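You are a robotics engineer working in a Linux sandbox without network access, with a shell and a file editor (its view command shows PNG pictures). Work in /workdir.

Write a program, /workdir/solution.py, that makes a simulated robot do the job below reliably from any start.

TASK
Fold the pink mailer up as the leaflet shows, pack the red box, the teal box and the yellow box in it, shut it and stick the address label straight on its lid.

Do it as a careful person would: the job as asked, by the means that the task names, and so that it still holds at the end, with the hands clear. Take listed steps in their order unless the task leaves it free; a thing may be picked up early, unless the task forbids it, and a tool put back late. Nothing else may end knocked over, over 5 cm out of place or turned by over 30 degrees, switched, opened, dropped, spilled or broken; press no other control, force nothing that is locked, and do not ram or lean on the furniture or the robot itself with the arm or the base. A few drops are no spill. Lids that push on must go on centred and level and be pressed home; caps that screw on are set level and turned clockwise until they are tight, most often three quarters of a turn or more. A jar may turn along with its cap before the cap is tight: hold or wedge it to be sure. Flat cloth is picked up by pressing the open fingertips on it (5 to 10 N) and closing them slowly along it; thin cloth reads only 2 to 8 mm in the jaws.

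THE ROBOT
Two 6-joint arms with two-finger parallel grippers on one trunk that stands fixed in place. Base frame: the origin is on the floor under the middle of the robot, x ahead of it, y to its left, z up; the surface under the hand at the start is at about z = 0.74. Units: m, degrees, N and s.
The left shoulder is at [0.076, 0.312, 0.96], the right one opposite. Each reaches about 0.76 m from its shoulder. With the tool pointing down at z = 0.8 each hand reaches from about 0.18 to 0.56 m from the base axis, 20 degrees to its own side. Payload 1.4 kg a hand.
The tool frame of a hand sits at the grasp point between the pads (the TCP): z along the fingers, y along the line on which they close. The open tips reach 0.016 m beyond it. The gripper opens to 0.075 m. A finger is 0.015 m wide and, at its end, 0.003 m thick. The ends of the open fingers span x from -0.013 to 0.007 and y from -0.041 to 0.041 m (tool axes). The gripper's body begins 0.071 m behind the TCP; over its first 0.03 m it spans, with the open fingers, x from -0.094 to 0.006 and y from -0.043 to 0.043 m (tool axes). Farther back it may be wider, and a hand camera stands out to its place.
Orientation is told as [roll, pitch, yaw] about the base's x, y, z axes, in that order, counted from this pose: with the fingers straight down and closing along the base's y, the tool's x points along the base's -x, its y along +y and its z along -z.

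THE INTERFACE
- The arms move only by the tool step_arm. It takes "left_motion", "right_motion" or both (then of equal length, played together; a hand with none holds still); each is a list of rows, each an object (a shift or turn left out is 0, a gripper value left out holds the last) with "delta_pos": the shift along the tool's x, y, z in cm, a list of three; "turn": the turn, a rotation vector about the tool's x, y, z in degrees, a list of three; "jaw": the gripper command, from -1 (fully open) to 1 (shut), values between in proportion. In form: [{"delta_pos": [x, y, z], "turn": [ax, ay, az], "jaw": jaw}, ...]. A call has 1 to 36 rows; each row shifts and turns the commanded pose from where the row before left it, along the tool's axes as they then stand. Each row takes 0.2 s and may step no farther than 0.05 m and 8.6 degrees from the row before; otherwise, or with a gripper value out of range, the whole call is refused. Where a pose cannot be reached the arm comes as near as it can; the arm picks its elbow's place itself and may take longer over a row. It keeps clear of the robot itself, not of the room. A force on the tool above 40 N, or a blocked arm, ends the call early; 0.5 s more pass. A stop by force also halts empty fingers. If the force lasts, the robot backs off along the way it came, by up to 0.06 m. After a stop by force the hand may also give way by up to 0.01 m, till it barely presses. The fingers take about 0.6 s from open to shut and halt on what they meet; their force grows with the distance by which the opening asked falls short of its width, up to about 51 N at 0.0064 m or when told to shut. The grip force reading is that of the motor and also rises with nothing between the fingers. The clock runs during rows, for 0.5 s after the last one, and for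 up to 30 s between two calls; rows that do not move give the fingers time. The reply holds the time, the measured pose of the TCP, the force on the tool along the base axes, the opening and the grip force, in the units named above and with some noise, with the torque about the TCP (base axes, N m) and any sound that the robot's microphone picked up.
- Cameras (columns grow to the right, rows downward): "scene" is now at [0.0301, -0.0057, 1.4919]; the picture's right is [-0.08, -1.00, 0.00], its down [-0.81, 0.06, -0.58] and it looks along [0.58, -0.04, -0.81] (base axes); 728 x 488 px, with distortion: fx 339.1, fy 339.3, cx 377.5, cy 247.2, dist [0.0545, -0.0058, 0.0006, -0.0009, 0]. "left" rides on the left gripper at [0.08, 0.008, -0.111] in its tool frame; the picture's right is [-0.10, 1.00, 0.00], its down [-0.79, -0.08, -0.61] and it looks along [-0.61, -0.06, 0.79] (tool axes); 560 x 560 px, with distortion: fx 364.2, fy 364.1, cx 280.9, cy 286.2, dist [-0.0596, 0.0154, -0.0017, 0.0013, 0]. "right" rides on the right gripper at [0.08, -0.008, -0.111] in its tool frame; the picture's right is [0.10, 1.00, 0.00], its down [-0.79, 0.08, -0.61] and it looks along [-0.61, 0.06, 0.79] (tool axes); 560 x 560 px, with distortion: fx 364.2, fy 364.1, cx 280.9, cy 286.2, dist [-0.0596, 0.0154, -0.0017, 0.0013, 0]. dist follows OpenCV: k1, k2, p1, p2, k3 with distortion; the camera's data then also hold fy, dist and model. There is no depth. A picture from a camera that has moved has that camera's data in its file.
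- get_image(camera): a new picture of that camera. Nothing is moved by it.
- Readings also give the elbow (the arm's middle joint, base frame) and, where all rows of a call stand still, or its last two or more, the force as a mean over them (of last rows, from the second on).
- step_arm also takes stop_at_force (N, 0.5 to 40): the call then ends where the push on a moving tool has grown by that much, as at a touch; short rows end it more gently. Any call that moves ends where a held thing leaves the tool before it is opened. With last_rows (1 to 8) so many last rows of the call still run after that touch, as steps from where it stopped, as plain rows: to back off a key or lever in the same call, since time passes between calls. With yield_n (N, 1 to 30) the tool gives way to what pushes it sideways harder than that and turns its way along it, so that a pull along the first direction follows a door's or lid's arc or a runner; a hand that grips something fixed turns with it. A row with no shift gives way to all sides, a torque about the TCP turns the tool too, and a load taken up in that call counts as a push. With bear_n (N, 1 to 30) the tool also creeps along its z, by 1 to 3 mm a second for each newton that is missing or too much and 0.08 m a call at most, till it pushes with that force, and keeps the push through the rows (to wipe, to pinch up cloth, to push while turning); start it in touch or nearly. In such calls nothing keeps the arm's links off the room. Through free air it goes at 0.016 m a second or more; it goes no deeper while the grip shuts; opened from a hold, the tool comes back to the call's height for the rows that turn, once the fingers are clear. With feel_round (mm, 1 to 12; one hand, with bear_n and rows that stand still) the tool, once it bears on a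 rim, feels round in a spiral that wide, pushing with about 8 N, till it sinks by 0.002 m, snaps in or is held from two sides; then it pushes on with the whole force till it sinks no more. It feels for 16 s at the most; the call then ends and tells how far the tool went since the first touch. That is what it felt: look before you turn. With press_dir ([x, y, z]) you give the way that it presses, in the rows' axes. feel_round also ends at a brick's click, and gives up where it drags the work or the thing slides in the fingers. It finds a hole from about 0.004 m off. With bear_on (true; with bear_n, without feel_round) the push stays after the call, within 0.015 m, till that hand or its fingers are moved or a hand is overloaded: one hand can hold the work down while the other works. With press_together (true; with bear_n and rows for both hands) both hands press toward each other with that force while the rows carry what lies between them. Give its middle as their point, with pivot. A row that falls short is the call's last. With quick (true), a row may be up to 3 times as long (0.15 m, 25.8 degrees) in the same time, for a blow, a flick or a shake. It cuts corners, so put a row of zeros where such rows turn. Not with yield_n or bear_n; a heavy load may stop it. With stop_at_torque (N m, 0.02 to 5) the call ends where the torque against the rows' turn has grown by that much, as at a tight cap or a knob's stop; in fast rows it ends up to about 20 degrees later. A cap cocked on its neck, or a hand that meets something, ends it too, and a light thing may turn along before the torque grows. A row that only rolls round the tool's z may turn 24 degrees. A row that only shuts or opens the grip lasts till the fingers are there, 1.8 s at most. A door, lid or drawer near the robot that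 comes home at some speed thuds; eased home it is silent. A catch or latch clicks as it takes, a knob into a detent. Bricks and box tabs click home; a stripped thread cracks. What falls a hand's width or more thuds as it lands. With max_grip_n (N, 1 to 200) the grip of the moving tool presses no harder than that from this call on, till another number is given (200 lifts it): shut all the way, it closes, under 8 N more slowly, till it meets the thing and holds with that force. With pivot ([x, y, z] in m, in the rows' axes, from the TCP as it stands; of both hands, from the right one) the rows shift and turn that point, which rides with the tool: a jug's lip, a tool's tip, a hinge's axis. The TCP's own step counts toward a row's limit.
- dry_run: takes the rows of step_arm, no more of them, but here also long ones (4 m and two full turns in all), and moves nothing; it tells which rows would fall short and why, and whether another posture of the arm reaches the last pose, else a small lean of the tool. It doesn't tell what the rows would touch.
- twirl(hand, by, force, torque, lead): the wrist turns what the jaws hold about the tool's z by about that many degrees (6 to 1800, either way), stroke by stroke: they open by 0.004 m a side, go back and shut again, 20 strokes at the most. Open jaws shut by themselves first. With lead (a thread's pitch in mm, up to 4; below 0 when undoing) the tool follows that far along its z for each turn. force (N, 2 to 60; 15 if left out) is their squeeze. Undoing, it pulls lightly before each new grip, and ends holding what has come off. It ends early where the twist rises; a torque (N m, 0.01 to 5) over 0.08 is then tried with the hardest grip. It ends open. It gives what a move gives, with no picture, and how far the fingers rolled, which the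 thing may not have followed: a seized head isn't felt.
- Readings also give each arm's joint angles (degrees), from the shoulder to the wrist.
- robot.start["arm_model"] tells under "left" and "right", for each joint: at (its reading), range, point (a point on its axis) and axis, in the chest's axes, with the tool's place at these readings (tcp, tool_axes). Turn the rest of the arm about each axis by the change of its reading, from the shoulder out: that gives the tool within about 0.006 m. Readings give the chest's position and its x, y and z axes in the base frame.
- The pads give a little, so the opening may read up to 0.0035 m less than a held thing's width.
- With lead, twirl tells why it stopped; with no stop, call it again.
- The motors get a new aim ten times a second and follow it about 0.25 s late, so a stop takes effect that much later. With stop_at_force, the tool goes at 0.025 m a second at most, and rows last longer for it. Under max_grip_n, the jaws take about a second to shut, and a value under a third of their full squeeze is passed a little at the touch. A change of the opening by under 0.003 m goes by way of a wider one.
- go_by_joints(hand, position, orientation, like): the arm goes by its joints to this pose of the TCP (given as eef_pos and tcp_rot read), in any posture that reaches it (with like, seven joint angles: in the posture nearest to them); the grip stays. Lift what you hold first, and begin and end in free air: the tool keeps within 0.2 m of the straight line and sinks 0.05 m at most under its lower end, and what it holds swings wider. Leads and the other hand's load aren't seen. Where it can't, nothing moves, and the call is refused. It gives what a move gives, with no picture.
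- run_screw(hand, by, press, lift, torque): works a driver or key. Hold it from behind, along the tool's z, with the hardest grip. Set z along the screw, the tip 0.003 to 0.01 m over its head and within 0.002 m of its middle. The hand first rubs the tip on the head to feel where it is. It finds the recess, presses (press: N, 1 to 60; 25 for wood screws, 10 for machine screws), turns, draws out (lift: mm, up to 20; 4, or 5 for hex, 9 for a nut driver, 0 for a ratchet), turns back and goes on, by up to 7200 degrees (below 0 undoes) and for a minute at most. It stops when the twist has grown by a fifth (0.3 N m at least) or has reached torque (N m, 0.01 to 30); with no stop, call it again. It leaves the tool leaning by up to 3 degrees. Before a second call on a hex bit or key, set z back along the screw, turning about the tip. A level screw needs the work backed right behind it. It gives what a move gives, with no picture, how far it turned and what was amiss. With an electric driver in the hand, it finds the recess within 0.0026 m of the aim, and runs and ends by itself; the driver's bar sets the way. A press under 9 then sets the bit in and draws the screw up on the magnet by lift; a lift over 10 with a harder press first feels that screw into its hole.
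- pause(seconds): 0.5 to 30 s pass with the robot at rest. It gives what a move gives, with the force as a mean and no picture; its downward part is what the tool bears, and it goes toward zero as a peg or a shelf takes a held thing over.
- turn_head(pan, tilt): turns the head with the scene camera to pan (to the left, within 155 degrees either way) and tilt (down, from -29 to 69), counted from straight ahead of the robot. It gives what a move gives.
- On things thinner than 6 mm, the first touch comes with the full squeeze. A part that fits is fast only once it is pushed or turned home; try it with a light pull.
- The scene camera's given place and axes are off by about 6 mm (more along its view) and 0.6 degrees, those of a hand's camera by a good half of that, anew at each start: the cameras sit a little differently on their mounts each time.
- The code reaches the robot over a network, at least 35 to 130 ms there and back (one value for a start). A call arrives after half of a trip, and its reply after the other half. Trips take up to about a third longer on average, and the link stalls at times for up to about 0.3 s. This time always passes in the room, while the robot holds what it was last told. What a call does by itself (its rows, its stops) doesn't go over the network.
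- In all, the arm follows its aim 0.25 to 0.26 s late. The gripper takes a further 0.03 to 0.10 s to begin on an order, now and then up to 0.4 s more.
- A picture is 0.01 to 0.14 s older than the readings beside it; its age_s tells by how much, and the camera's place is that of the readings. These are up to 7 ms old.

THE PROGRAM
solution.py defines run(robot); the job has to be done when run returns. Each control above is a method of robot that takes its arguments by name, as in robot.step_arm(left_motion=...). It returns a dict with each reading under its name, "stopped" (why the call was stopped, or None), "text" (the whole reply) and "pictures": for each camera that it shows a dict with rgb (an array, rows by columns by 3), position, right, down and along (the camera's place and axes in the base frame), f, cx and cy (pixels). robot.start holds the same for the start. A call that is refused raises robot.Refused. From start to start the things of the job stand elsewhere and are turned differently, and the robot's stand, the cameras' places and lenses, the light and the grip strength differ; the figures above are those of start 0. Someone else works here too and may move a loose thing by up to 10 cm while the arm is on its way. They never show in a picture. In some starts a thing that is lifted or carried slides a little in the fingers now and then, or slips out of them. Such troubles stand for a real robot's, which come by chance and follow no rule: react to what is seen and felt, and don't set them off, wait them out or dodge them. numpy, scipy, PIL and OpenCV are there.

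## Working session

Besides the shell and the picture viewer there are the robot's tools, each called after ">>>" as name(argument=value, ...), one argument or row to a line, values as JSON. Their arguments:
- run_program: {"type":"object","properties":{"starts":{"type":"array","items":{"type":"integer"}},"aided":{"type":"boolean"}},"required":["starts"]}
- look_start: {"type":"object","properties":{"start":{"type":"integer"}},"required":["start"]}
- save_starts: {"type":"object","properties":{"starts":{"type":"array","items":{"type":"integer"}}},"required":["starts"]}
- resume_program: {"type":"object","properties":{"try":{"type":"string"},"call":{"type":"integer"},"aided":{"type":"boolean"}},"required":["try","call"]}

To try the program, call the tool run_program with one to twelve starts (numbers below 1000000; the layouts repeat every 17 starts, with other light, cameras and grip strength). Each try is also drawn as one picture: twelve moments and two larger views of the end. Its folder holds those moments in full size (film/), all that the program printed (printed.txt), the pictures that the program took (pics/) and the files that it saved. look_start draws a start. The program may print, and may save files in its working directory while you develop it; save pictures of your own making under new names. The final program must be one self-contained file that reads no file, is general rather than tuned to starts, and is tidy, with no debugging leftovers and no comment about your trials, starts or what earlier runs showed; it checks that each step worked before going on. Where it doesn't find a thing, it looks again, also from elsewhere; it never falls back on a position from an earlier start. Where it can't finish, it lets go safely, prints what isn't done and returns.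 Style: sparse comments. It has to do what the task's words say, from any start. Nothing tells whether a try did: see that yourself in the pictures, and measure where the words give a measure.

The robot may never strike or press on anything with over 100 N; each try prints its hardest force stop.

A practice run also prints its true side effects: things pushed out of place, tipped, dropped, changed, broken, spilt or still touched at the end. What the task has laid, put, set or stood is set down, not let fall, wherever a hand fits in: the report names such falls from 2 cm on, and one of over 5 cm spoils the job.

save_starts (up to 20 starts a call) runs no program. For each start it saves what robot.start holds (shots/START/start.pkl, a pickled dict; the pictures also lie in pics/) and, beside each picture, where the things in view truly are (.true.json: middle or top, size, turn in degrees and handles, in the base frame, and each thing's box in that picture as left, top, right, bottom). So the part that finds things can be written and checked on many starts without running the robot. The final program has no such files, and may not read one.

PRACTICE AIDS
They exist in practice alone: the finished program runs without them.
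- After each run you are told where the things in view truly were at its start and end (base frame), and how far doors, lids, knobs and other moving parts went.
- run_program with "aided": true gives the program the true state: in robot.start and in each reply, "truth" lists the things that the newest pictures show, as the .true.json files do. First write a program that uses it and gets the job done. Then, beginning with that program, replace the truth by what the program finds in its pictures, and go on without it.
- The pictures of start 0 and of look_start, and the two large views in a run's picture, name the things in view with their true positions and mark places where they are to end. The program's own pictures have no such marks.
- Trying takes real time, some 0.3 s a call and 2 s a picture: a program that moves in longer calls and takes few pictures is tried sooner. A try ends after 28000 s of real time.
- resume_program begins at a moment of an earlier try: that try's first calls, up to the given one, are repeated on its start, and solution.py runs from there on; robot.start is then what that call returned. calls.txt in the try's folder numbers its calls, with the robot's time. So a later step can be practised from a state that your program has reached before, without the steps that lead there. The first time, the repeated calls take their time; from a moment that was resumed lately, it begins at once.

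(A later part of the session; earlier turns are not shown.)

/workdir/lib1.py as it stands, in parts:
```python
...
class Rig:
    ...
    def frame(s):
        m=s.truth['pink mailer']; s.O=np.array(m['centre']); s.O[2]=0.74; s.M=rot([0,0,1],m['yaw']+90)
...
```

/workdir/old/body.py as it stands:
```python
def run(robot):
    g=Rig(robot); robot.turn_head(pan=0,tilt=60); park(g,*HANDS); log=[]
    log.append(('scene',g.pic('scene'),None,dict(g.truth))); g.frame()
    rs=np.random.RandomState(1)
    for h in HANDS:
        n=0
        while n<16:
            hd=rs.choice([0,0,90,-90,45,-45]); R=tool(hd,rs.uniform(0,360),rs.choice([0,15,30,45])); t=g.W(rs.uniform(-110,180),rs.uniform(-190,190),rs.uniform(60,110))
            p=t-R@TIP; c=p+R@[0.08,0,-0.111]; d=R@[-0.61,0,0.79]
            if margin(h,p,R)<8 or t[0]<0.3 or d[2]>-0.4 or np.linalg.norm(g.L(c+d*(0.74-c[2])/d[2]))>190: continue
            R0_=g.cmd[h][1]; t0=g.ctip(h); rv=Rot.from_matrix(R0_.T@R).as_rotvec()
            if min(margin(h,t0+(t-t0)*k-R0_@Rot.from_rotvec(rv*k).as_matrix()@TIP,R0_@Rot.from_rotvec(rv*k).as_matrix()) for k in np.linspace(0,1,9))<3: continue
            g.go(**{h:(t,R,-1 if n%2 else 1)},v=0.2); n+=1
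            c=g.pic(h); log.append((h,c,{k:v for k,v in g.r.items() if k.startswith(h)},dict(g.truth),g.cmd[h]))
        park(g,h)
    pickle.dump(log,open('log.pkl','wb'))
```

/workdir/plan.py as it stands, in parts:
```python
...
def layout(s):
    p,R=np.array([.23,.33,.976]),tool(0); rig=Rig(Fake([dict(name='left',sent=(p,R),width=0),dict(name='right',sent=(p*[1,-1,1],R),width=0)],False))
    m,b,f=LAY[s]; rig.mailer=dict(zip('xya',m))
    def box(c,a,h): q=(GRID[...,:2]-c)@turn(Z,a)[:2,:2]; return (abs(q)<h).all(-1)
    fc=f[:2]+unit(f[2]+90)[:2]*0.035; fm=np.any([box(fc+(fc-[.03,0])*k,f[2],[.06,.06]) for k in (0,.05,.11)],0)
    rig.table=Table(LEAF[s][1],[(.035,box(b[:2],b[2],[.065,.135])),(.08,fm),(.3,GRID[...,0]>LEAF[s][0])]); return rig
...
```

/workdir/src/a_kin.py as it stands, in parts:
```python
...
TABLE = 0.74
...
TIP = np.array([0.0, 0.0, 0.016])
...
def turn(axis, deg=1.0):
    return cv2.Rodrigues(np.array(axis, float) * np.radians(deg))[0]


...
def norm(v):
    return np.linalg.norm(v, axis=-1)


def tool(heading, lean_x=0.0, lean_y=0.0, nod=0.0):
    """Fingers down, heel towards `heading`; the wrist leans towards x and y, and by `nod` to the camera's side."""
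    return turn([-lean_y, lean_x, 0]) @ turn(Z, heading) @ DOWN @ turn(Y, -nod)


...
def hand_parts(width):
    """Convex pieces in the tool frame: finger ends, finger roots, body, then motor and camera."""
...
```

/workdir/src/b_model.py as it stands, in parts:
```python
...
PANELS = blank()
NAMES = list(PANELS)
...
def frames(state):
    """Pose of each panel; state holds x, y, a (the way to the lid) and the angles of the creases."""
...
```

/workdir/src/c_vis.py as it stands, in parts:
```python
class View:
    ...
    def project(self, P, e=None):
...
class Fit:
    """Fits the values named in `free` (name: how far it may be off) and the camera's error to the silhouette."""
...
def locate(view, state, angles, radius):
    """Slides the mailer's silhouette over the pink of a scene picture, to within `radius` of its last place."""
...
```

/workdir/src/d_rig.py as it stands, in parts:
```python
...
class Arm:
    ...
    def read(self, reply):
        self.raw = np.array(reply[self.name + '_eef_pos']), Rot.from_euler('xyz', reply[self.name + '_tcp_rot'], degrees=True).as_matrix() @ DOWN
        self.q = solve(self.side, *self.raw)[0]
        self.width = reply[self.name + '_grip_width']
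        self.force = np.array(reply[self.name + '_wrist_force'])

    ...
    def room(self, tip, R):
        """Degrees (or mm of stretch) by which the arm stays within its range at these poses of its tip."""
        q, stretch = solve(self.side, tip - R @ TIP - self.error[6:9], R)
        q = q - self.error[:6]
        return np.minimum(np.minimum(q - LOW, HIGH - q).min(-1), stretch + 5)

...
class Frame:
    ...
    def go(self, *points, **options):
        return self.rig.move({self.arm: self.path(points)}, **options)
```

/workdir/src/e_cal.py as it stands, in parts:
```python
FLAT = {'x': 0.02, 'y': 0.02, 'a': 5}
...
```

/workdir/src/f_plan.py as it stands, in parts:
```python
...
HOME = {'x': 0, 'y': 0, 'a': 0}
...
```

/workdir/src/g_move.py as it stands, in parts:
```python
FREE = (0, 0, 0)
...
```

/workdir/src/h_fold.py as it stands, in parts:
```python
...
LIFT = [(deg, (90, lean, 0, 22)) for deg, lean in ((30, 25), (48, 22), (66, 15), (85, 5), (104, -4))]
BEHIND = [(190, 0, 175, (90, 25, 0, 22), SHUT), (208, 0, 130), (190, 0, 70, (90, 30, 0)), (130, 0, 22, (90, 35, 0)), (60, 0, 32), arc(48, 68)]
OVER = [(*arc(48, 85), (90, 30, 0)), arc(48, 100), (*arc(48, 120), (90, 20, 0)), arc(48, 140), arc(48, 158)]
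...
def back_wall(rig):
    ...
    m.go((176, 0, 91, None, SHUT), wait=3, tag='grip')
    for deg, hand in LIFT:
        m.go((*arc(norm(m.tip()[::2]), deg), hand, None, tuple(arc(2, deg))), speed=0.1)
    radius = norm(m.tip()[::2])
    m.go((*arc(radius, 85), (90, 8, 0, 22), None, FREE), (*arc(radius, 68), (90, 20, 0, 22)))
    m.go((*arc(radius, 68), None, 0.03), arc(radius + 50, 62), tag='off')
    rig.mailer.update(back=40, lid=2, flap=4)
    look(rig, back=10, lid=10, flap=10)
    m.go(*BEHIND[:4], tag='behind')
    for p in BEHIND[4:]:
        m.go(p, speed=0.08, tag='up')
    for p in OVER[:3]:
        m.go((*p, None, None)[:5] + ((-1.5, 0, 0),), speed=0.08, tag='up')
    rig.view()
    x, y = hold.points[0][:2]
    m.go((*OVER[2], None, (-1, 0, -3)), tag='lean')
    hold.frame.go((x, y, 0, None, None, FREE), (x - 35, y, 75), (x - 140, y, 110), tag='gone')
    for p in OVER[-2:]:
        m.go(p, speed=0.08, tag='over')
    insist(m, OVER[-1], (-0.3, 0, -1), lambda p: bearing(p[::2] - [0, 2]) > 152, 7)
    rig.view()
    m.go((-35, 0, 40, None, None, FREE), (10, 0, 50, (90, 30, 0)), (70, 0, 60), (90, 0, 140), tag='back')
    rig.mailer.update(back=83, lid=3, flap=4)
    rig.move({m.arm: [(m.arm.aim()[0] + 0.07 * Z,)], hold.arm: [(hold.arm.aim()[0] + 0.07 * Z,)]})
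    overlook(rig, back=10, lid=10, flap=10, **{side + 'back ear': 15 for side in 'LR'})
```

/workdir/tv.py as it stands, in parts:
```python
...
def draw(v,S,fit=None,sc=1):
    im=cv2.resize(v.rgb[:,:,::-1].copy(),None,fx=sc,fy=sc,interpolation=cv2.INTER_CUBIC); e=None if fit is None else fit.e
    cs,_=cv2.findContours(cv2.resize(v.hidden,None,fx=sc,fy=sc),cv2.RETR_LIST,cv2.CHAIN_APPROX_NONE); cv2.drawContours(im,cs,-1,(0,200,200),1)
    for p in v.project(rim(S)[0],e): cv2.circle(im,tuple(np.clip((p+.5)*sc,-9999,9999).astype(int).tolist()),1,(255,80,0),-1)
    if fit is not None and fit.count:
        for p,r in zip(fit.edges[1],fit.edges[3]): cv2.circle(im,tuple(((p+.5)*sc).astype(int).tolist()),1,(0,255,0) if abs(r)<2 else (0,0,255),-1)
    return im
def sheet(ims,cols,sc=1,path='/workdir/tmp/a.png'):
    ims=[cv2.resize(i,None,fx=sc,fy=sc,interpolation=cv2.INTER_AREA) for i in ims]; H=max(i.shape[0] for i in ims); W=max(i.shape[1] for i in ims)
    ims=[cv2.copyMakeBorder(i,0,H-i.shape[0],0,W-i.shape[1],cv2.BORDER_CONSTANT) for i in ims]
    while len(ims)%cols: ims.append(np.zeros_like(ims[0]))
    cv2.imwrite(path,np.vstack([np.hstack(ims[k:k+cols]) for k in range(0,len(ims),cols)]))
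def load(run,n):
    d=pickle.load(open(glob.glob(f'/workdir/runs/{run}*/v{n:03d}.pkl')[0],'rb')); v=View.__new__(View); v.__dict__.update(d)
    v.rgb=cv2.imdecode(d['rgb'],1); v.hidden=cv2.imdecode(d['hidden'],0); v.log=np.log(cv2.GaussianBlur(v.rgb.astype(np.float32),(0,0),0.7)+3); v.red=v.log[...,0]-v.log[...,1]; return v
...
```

```bash
cd /workdir && python3 - <<'E'
p='src/h_fold.py'; s=open(p).read()
s=s.replace("(208, 0, 130), (190, 0, 70, (90, 30, 0)), (130, 0, 22, (90, 35, 0)), (60, 0, 32)","(212, 0, 125), (205, 0, 60, (90, 30, 0)), (180, 0, 14, (90, 33, 0)), (135, 0, 12), (60, 0, 32)")
s=s.replace("m.go(*BEHIND[:4], tag='behind')\n    for p in BEHIND[4:]:","m.go(*BEHIND[:4], free=True, tag='behind')\n    for p in BEHIND[4:]:")
s=s.replace("for p in OVER[:3]:","for p in OVER[:4]:").replace("m.go((*OVER[2], None, (-1, 0, -3)), tag='lean')","m.go((*OVER[3], None, None, (0, 0, -5)), tag='lean')").replace("for p in OVER[-2:]:","for p in OVER[-1:]:")
s=s.replace("hold.frame.go((x, y, 0, None, None, FREE), (x - 35, y, 75)","hold.frame.go((x, y, 3, None, None, FREE), (x - 30, y, 75)")
open(p,'w').write(s)
E
./mk 050
```

```text
050_start11 {'prepare': 45, 'fix': 82, 'tuck_flap': 99}
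02:59:50
```

>>> resume_program(
  try="050_start11",
  call=99,
  aided=true,
)

```text
start 11: the program ran to its end; ended at 218 s after 44 calls; force stops 0; side effects: none; picture: runs/056_start11/film.png
truly, at the start (base frame, m): pink mailer middle [0.423, 0.003, 0.741], turned -123.0 degrees; red box middle [0.363, 0.278, 0.759], turned 95.0 degrees; pink mailer inside top [0.426, 0.001, 0.742], turned -123.0 degrees; teal box middle [0.447, 0.285, 0.76], turned 95.0 degrees; yellow box middle [0.532, 0.292, 0.759], turned 95.0 degrees; address label middle [0.436, -0.399, 0.815], turned -88.0 degrees; pink mailer right front ear middle [0.289, -0.045, 0.741], turned to -0.0 degrees (shut 90.0, open 0.0); pink mailer right wall top middle [0.337, -0.127, 0.741], turned to 0.0 degrees (shut 90.0, open 0.0); pink mailer right outer wall middle [0.356, -0.099, 0.741], turned to -0.0 degrees (shut 90.0, open 0.0); pink mailer right inner wall middle [0.319, -0.154, 0.741], turned to 0.0 degrees (shut 90.0, open 0.0); pink mailer front wall middle [0.351, 0.051, 0.741], turned to 0.0 degrees (shut 90.0, open 0.0); pink mailer right back ear middle [0.432, -0.139, 0.741], turned to 0.0 degrees (shut 90.0, open 0.0); pink mailer back wall middle [0.496, -0.045, 0.741], turned to -0.0 degrees (shut 90.0, open 0.0); pink mailer left front ear middle [0.414, 0.144, 0.741], turned to -0.0 degrees (shut 90.0, open 0.0); pink mailer right lid wing middle [0.51, -0.181, 0.741], turned to 0.0 degrees (shut 90.0, open 0.0); pink mailer left outer wall middle [0.49, 0.105, 0.741], turned to -0.0 degrees (shut 90.0, open 0.0)
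truly, at the end (base frame, m): pink mailer middle [0.409, 0.077, 0.741], turned -176.0 degrees; red box middle [0.363, 0.278, 0.759], turned 95.0 degrees; pink mailer inside top [0.409, 0.073, 0.742], turned -176.0 degrees; teal box middle [0.447, 0.285, 0.76], turned 95.0 degrees; yellow box middle [0.532, 0.292, 0.759], turned 95.0 degrees; address label middle [0.436, -0.399, 0.815], turned -88.0 degrees; pink mailer right front ear middle [0.293, 0.137, 0.77], turned to -22.7 degrees (shut 90.0, open 0.0); purple gift board middle [0.447, 0.285, 0.745], turned 95.0 degrees; pink mailer front wall middle [0.405, 0.135, 0.772], turned to 85.8 degrees (shut 90.0, open 0.0); pink mailer right wall top middle [0.254, 0.066, 0.741], turned to 0.0 degrees (shut 90.0, open 0.0); pink mailer right outer wall middle [0.287, 0.068, 0.741], turned to 0.0 degrees (shut 90.0, open 0.0); pink mailer right inner wall middle [0.221, 0.064, 0.741], turned to 0.0 degrees (shut 90.0, open 0.0); label feeder middle [0.479, -0.398, 0.777], turned -88.0 degrees; pink mailer right lid wing middle [0.309, -0.018, 0.855], turned to 0.6 degrees (shut 90.0, open 0.0); pink mailer left front ear middle [0.515, 0.153, 0.77], turned to -22.8 degrees (shut 90.0, open 0.0); pink mailer right back ear middle [0.3, 0.005, 0.769], turned to -0.6 degrees (shut 90.0, open 0.0)
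truly, parts that move: pink mailer right front ear turns from 90 (shut) to 0 (open) degrees: -0 at the start, -22.8 to -0 on the way, -22.7 at the end; pink mailer right wall top turns from 90 (shut) to 0 (open) degrees: 0 at the start, 0 to 0 on the way, 0 at the end; pink mailer right outer wall turns from 90 (shut) to 0 (open) degrees: -0 at the start, -0 to 0.7 on the way, 0 at the end; pink mailer right inner wall turns from 90 (shut) to 0 (open) degrees: 0 at the start, 0 to 0 on the way, 0 at the end; pink mailer front wall turns from 90 (shut) to 0 (open) degrees: 0 at the start, 0 to 89.8 on the way, 85.8 at the end; pink mailer right back ear turns from 90 (shut) to 0 (open) degrees: 0 at the start, -7.1 to 0.7 on the way, -0.6 at the end; pink mailer back wall turns from 90 (shut) to 0 (open) degrees: -0 at the start, -0 to 144.2 on the way, 74.8 at the end; pink mailer left front ear turns from 90 (shut) to 0 (open) degrees: -0 at the start, -22.8 to -0 on the way, -22.8 at the end
10 60 -80] 8.4 14.73 12
carry left [-58 -45 0] 1 (0, 0, 100, (90, 0, 0), 0.05) 25
   look 32 [-2.8 -2.5 -0.4] F88 F15 LFE-22 RFE-0 140 0.84
led      l c [-96 -53 34] d [-0.5 1.6 -1.3] e [-0 -0 -0] w 1.3 F [2 1 -0] | M413,60,-81 FW90 LFE-23 RFE-23
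   look 33 [2.3 1.2 -0.1] F88 F15 LFE-23 RFE0 299 0.88
   ways (np.int64(2), np.int64(6)) 14.19
press    l c [-5 55 0] d [-2.4 -0.9 -0.2] e [0 0 0] w 0 F [-1 -1 14] | M413,60,-81 FW88 LFE-23 TF15
   look 34 [-1.3 1.2 0] F88 F16 LFE-23 RFE0 107 0.87
scoop    r c [222 -40 97] d [3.5 3.8 0.7] e [1 -1 -0] w 36.5 F [2 2 0] | M413,61,-81 BW14 FW88 LFE-23 LID12 TF26
grip     r c [232 -40 91] d [-1.7 3.3 1.9] e [1 0 -0] w 1.1 F [-1 1 0] | M413,60,-81 BW13 FW88 LFE-23 LID13 TF38
off      r c [176 -40 225] d [-0.8 1.2 0.3] e [1 0 0] w 30.1 F [-0 -0 -2] | M413,59,-81 BW39 FW88 LFE-23 RFE-23
   look 35 [1.2 -2.8 -0.2] F88 B39 LID1 F3 LFE-23 RFE1 200 0.79
behind   r c [237 -40 14] d [0 0 0] e [0 0 0] w 0 F [0 -0 0] | M413,59,-81 BW39 FW88 LFE-23
up       r c [191 -40 12] d [-0.4 -1.3 0.3] e [-0 0 0] w 0 F [0 1 -0] | M413,59,-81 BW39 FW88 LFE-23
up       r c [116 -40 32] d [-0.2 0.9 -1] e [-0 0 0] w 0 F [0 -2 -1] | M413,59,-81 BW59 FW88 LFE-23 LID2
up       r c [74 -40 44] d [1.8 0.7 -0.9] e [-0 0 -0] w 0 F [-1 -0 -1] | M413,59,-81 BW75 FW88 LFE-23 LID3
up       r c [60 -40 48] d [-2 -0.5 0.5] e [0 1 0] w 0 F [1 -2 1] | M413,59,-81 BW87 FW88 LFE-23 LID2
up       r c [48 -40 47] d [-0.3 0 1.1] e [0 0 0] w 0 F [1 -0 1] | M413,59,-81 BW100 FW88 LFE-23 LID2
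up       r c [32 -40 42] d [-0.5 1.4 2.7] e [0 1 0] w 0 F [3 -2 0] | M413,59,-81 BW118 FW88 LFE-23 LLW-2
up       r c [19 -40 31] d [4.3 1.4 8.5] e [0 -0 -0] w 0 F [6 -3 2] | M413,59,-81 BW128 FW88 LFE-23 LLW-5 LID-14
lean     r c [19 -40 31] d [6.5 1.8 6.3] e [0 -1 -0] w 0 F [2 0 6] | M413,59,-81 BW128 FW88 LFE-23 LLW-5 LID-15
gone     l c [-145 55 110] d [-1.6 0.8 -3] e [0 0 -0] w 0 F [0 1 -1] | M414,62,-82 BW133 FW86 LFE-23 LID-2 RFE-23 TF-2
over     r c [11 -40 18] d [7.3 2.5 4.6] e [1 -1 -0] w 0 F [4 -4 7] | M414,62,-82 BW144 FW86 RBE-4 RFE-23 TF-2
insist   r c [11 -40 18] d [-0.5 2.9 5.4] e [1 0 -0] w 0 F [1 0 5] | M413,69,-82 BW144 FW86 LFE-23 RBE-7 RFE-23 TF-2
back     r c [146 -40 140] d [0 0.9 2.1] e [0 0 -0] w 0 F [-1 -0 -1] | M409,77,-86 BW75 FW86 LFE-23 RFE-23 TF-2
   look 38 [-3.2 18 -5.4] F87 B74 LID2 F22 LFE-23 RFE1 LBE-13 RBE0 208 0.59
   look 39 [-3.8 17.9 -5.3] F86 B74 LID2 F21 LFE-23 RFE1 LBE-2 RBE1 192 0.57
TROUBLE the mailer is out of sight or out of shape
```

```bash
cd /workdir && cat > t.py <<'E'
exec(open('/workdir/tv.py').read())
v=load('056',38); st=dict(v.state); 
f=Fit(v,locate(v,st,st['a']+np.arange(-60,61,5),0.2),{**FLAT,'front':3,'back':10,'lid':10,'flap':10,'Lback ear':15,'Rback ear':15},(0.0005,0.05),(10,6,4,4))
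print(f.state,f.count,f.share)
im=draw(v,f.state,f,3); c=(v.project(np.array([st['x'],st['y'],.8]))*3).astype(int)
raw=cv2.resize(v.rgb[:,:,::-1],None,fx=3,fy=3,interpolation=cv2.INTER_CUBIC)
sheet([i[c[1]-380:c[1]+330,c[0]-250:c[0]+330] for i in (raw,im)],2)
E
python3 t.py
```

```text
{'x': np.float64(0.4089981800769458), 'y': np.float64(0.07770948525920567), 'a': np.float64(-85.7130906815946), 'front': np.float64(86.57913718682367), 'Lfront ear': np.float64(-23.281638791276997), 'Rfront ear': np.float64(1.0985837288692442), 'flap': np.float64(22.147240844800447), 'back': np.float64(74.12165054590409), 'lid': np.float64(1.6640841743492272), 'Lback ear': np.float64(-13.08959441418119), 'Rback ear': np.float64(0.05582717162043538)} 207 0.5914285714285714
```

View /workdir/tmp/a.png

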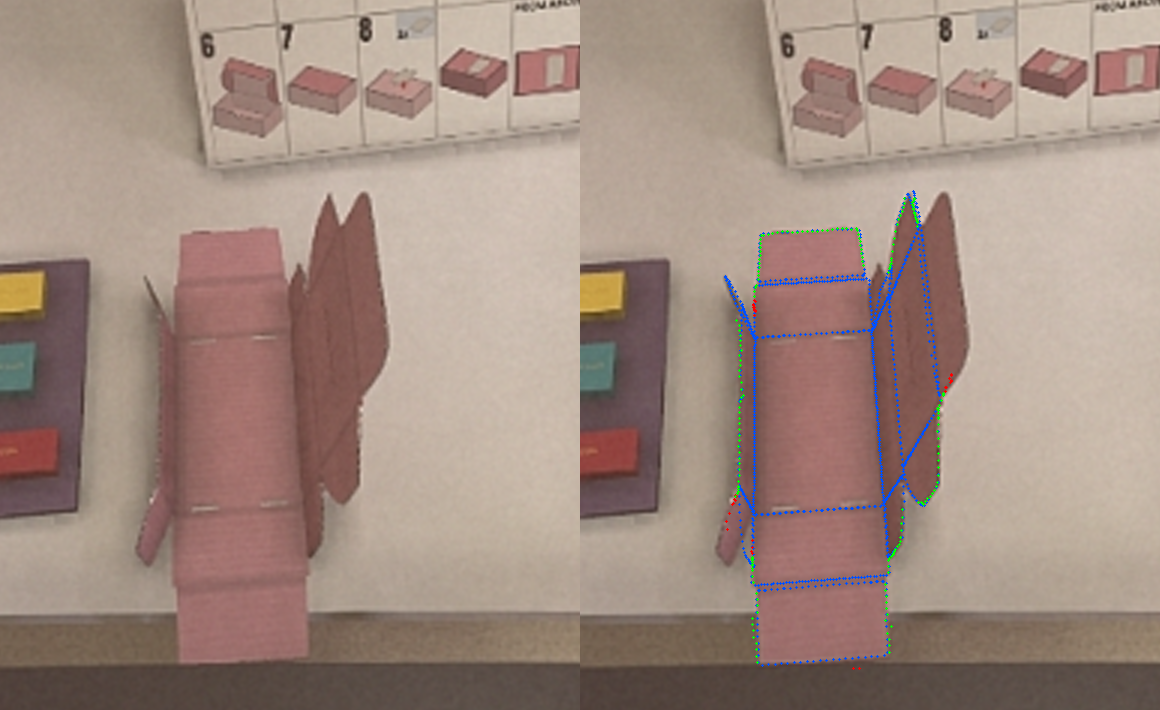

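```bash
cd /workdir && cat > col.py <<'E'
exec(open('/workdir/plan.py').read())
from scipy.spatial import ConvexHull
from functools import lru_cache
def _grid(name):
    sh=np.array(PANELS[name][3],np.float32); lo,hi=sh.min(0),sh.max(0)
    g=[(u,v) for u in np.arange(lo[0],hi[0],8) for v in np.arange(lo[1],hi[1],8) if cv2.pointPolygonTest(sh,(float(u),float(v)),False)>0]
    e=[a+(b-a)*k for a,b in zip(sh,np.roll(sh,-1,0)) for k in np.arange(0,1,4/max(4,norm(b-a)))]
    return np.c_[np.array(g+e),np.zeros(len(g)+len(e))]/1000
GR={n:_grid(n) for n in NAMES}
def cloud(st,names=None):
    F=frames({**st,**HOME}); return {n:(GR[n]@F[n][0].T+F[n][1]-TABLE*Z)*1000 for n in names or NAMES}
@lru_cache(None)
def hulls(w): return [(np.unique(ConvexHull((P-TIP)*1000).equations.round(5),axis=0),(P-TIP)*1000) for P in hand_parts(w)]
PN=['tipA','tipB','midA','midB','rootA','rootB','body','motor','cam','strut']
def dist(P,tip,R,w=0,each=False):
    L=(P-tip)@R; d=np.array([(L@E[:,:3].T+E[:,3]).max(1).min() for E,_ in hulls(w)]); return d if each else d.min()
def floor(tip,R,w=0): return min((V@R.T+tip)[:,2].min() for _,V in hulls(w)[2:])
def report(st,pt,w=0,lim=12,skip=('base',)):
    tip=np.array(pt[:3],float); R=tool(*pt[3]); out=[]
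    for n,P in cloud(st).items():
        if n in skip or P[:,2].max()<3: continue
        d=dist(P,tip,R,w,True)
        if d.min()<lim: out.append(f'{n}:{PN[d.argmin()]}{d.min():.0f}')
    return f'floor{floor(tip,R,w):.0f} '+' '.join(out)
def onpanel(st,name,u,v,off):
    R,t=frames({**st,**HOME})[name]; return (R@np.array([u,v,off])/1000+t-TABLE*Z)*1000
_arm=layout(11).left
def reach(tip,R,place): 
    Q=turn(Z,place[2]); return _arm.room(np.array([place[0],place[1],TABLE])+Q@np.array(tip)/1000,Q@R)
E
cat > t.py <<'E'
exec(open('/workdir/col.py').read())
O=[(h,x,y) for h in range(-150,61,15) for x in range(-30,31,10) for y in range(0,51,10)]
place=(0.38,0.0,0)
for name,u,extra in (('Lback ear',70,{}),('Lfront ear',-70,{})):
  print(name)
  for th in (-15,10,35,60,90,120,155):
    st={'front':90,'back':78,'lid':-3,name:th}
    C=cloud(st); ear=C.pop(name); rest=np.vstack([P for P in C.values() if P[:,2].max()>3]); rest=rest[rest[:,1]>-40]
    res=[]
    for o in O:
        R=tool(*o); tip=onpanel(st,name,u,124,-7)
        if reach(tip,R,place)<12 or floor(tip,R)<4: continue
        de=dist(ear,tip,R,0,True)
        if de[2:].min()<2 or de[:2].min()<-3: continue
        res.append((round(min(dist(rest,tip,R),30)),o))
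    res.sort(reverse=True); best={}
    for d,o in res: best.setdefault(o[0],(d,o[1:]))
    print(th,tip.round(),' '.join(f'{h}:{d}{o}'.replace(' ','') for h,(d,o) in sorted(best.items()) if d>0))
E
time python3 t.py
```

```text
Lback ear
-15 [ 75. 121.  11.] -135:1(-30,50) -120:21(-20,50) -105:26(-30,50) -90:14(-30,40) -75:4(-30,40) -60:13(20,50) -45:19(20,50) 0:20(-30,50) 15:20(-20,50) 30:22(-30,40) 45:24(-30,40) 60:23(-30,40)
10 [ 60. 125.  14.] -135:2(-30,50) -120:26(-20,50) -105:22(-30,50) -90:25(-30,40) -75:15(-30,30) -60:6(20,50) -45:14(20,50) -30:18(20,50) -15:21(20,50) 0:26(-30,50) 15:25(-10,50) 30:25(-10,50) 45:23(20,30) 60:21(-30,40)
35 [ 45. 122.  18.] -120:25(-20,50) -105:18(-30,50) -45:5(20,50) -30:18(-30,50) -15:16(20,50) 0:27(-30,50) 15:27(-20,50) 30:27(-10,50) 45:27(-20,50) 60:24(-20,40)
60 [ 32. 112.  20.] -135:6(-20,50) -120:26(-10,50) -105:26(-10,50) -90:25(-20,50) -75:25(-20,50) -60:14(-20,50) -45:17(-30,40) -30:20(-30,50) -15:19(-30,50) 0:23(-30,50) 15:26(-30,50) 30:27(-30,50) 45:27(-30,50) 60:27(-20,40)
90 [24. 96. 22.] -135:16(-10,50) -120:23(-10,40) -105:24(-10,40) -90:24(-10,50) -75:19(-20,40) -60:16(-20,50) -45:16(-30,30) -30:14(-30,50) -15:15(-30,50) 0:13(-30,50) 15:27(-30,50) 30:27(-30,50) 45:25(-30,50) 60:23(-10,40)
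120 [25. 77. 22.] -135:15(0,30) -120:21(-10,20) -105:20(-10,50) -90:21(-10,50) -75:16(-10,40) -60:15(-20,40) -45:15(-30,20) -30:12(-30,30) -15:8(-30,20) 0:7(-30,10) 15:13(-30,50) 30:22(-30,50) 45:20(-20,50) 60:17(-20,30)
155 [38. 59. 19.] -135:12(-10,40) -120:14(-10,0) -105:14(-20,10) -90:16(-20,0) -75:15(-20,50) -60:14(-30,20) -45:11(-30,30) -30:2(-30,40) 30:7(-30,50) 45:10(-30,50) 60:13(-30,0)
Lfront ear
-15 [-72. 121.  15.] -150:30(-20,10) -135:30(-20,0) -120:25(-10,50) -105:25(-10,50) -90:28(-20,40) -75:30(-20,50) -60:30(-30,30) -45:17(20,50) -30:20(20,50) -15:13(30,40) 0:25(-30,50) 15:27(-30,50) 30:27(-30,50) 45:26(-20,50) 60:24(-20,40)
10 [-57. 125.  15.] -150:27(-30,0) -135:24(-10,40) -120:28(0,50) -105:29(0,50) -90:30(-10,50) -75:29(-20,50) -60:26(-20,50) -45:24(-30,40) -30:26(-30,40) -15:26(-30,50) 0:26(0,50) 15:26(10,50) 30:25(0,40) 45:22(0,40) 60:23(-20,10)
35 [-41. 122.  15.] -150:18(-30,10) -135:23(-10,40) -120:30(0,50) -105:29(10,50) -90:27(0,50) -75:23(-10,50) -60:27(-20,50) -45:30(-30,40) -30:30(-30,30) -15:29(-30,30) 0:27(-30,20) 15:23(-30,10) 30:22(-10,20) 45:27(-10,10) 60:28(-10,10)
60 [-29. 112.  15.] -150:2(-30,0) -135:23(-10,50) -120:26(10,50) -105:25(20,50) -90:25(10,50) -75:30(-10,50) -60:30(-10,50) -45:30(-20,40) -30:30(-30,30) -15:24(-30,30) 0:21(-10,50) 15:24(-10,50) 30:28(-20,40) 45:29(-10,10) 60:27(-30,20)
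90 [-20.  96.  15.] -135:11(-10,50) -120:20(20,40) -105:25(10,50) -90:30(10,50) -75:30(0,50) -60:29(-10,40) -45:26(-20,40) -30:21(-20,50) -15:20(-20,50) 0:21(-20,50) 15:25(-20,50) 30:27(-20,40) 45:23(-20,20) 60:23(10,30)
120 [-22.  77.  15.] -120:20(20,40) -105:23(10,50) -90:30(10,50) -75:26(0,50) -60:20(-10,50) -45:17(-10,50) -30:13(-10,50) -15:14(-10,50) 0:12(-10,40) 15:17(-20,50) 30:18(-20,50) 45:16(-10,40) 60:19(10,20)
155 [-35.  59.  15.] -120:13(30,40) -105:16(20,50) -90:17(20,10) -75:13(10,50) -60:11(10,50) -45:5(0,50) -30:6(0,50) -15:8(0,40) 0:8(0,30) 15:9(0,20) 30:7(0,40) 45:6(10,30) 60:10(10,20)
real	0m4.968s
user	0m4.781s
sys	0m0.096s
```

```bash
cd /workdir && ls && wc -l src/*.py body.py dbg.py && cat mk && cat body.py dbg.py
```

```text
body.py
body_main.py
col.py
crop.py
dbg.py
dry.py
fake.py
geo.py
kin.py
lib0.py
lib1.py
lib2.py
mail.py
mk
old
pics
plan.py
runs
sheet.py
shots
show.py
solution.py
src
start0
state.pkl
t.py
tmp
tv.py
vis.py
  135 src/a_kin.py
   67 src/b_model.py
  159 src/c_vis.py
  176 src/d_rig.py
   72 src/e_cal.py
  124 src/f_plan.py
  114 src/g_move.py
  146 src/h_fold.py
    7 body.py
   60 dbg.py
 1060 total
#!/bin/sh
cd /workdir; cat src/*.py dbg.py body.py > solution.py
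if [ -n "$1" ]; then python3 - "$1" <<'P'
import glob,pickle,sys
d=glob.glob(f'runs/{sys.argv[1]}*/state.pkl')[0]; raw=open(d,'rb').read(); open('solution.py','a').write(f'STATE={raw!r}\n')
calls=[l.split() for l in open(d.replace('state.pkl','calls.txt'))]
print(d.split('/')[1], {pickle.loads(v)[0]: max([int(c[0]) for c in calls if float(c[1])<t+0.05 and c[3]!='get_image'] or [0]) for t,v in pickle.loads(raw).items()})
P
fi; python3 -m pyflakes solution.py 2>/dev/null | head; python3 -c "import ast;ast.parse(open('solution.py').read())"; date +%T
def prepare(rig):
    rig.call('turn_head', pan=0, tilt=60); rig.park(*rig.arms); find_blank(rig)
    for arm in rig.arms: calibrate(rig, arm)
def fix(rig):
    rig.mailer['front'] = 83
    overlook(rig, front=10, **{side + 'front ear': 15 for side in 'LR'})
def run(robot): stages(robot, prepare, front_wall, fix, tuck_flap, back_wall)


import pickle, sys
np.set_printoptions(precision=1, suppress=True, linewidth=250)
TRUTH = {}
SAVED = {}
def fmt(x):
    if isinstance(x, (float, np.floating)): return f'{x:.2f}'.rstrip('0').rstrip('.')
    if isinstance(x, np.ndarray): return '[' + ' '.join(f'{v:.1f}'.replace('.0', '') for v in x.ravel()) + ']'
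    return str(x)
def note(*a): print(*map(fmt, a))
def short(n): return 'LID' if n == 'lid' else ''.join(w[0] for w in (n[0] + ' ' + n[1:] if n[0] in 'LR' else n).split()).upper()
def angles(): return ' '.join(f"{short(n)}{t['now']:.0f}" for n, t in sorted(TRUTH.items()) if 'now' in t and abs(t['now']) > 1.5 and t['fresh'])
def mtruth():
    m = TRUTH.get('pink mailer')
    return '' if m is None else f"M{m['centre'][0]*1000:.0f},{m['centre'][1]*1000:.0f},{wrap(m['yaw']+90):.0f}" + (f"/{m['tilt']:.0f}" if m['tilt'] > 0.5 else '')
_call, _move = Rig.call, Rig.move
def call(self, name, **args):
    r = _call(self, name, **args); self.calls = getattr(self, 'calls', 0) + 1; self.clock = r.get('clock', getattr(self, 'clock', 0))
    for t in TRUTH.values(): t['fresh'] = False
    for t in r.get('truth', []): TRUTH[t['name'].replace('pink mailer ', '')] = dict(t, fresh=True)
    known = ('clock', 'left_', 'right_', 'chest', 'head pan', 'left joints allow', 'right joints allow', 'stops so far')
    x = [l[:170] for l in r.get('text', '').split('\n') if not l.startswith(known)]
    if name == 'step_arm' and x: print('   >>', x)
    return r
def move(self, paths, speed=0.15, spin=30, tag=None, **k):
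    for arm, path in paths.items():
        arm.point = k.get('point', TIP)
        m = min(arm.room(p + R @ (TIP - arm.point), R) for p, R, *_ in arm.steps(path, speed, spin))
        if m < 1: print('!! room', arm.name, round(m), tag)
    ok = _move(self, paths, speed, spin, **k)
    if tag:
        f = Frame(self, None); A = f.pose()[1]
        note(f'{tag:8s}', *[x for arm in paths for x in (arm.name[0], 'c', f.local(arm.aim()[0]).round(), 'd', (arm.pose()[0] - arm.aim()[0]) @ A * 1000, 'e', (turn_of(arm.pose()[1] @ arm.aim()[1].T) @ A).round(), 'w', round(arm.width * 1000, 1), 'F', (arm.force @ A).round())], '|', mtruth(), angles())
    return ok
_view = Rig.view
def view(self, arm=None):
    v = _view(self, arm); self.nview = getattr(self, 'nview', 0) + 1
    d = {k: x for k, x in v.__dict__.items() if k not in ('rgb', 'log', 'red', 'hidden')}
    d.update(rgb=cv2.imencode('.png', v.rgb)[1], hidden=cv2.imencode('.png', v.hidden)[1], state=dict(self.mailer), truth=dict(TRUTH), cam=arm.name if arm else 'scene', hands=[(a.pose(), a.width) for a in self.arms])
    pickle.dump(d, open(f'v{self.nview:03d}.pkl', 'wb')); return v
Rig.call, Rig.move, Rig.view = call, move, view
def mark(rig, name):
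    SAVED[rig.clock] = pickle.dumps((name, {k: v.__dict__ if k == 'table' else v for k, v in rig.__dict__.items() if k not in ('robot', 'arms', 'left', 'right')}, [a.__dict__ for a in rig.arms]))
    pickle.dump(SAVED, open('state.pkl', 'wb')); print(f'== {name}: call {rig.calls} t {rig.clock} view {rig.nview}', mtruth(), angles())
def restore(rig):
    if 'STATE' not in globals(): return None
    st = pickle.loads(STATE); k = min(st, key=lambda t: abs(t - rig.robot.start['clock']))
    if rig.robot.start['clock'] < 0.5: return None
    assert abs(k - rig.robot.start['clock']) < 0.7, (list(st), rig.robot.start['clock'])
    name, d, arms = pickle.loads(st[k]); rig.__dict__.update(d); rig.table = Table.__new__(Table); rig.table.__dict__.update(d['table']); SAVED.update({t: v for t, v in st.items() if t <= k})
    for a, x in zip(rig.arms, arms): a.lost = False; a.__dict__.update(x)
    print('resumed after', name); return name
def stages(robot, *steps):
    rig = Rig(robot); done = restore(rig); names = [f.__name__ for f in steps]
    for f in steps[names.index(done) + 1 if done else 0:]:
        try: f(rig)
        except Trouble as e:
            print('TROUBLE', e); rig.view(); return
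        mark(rig, f.__name__)
```

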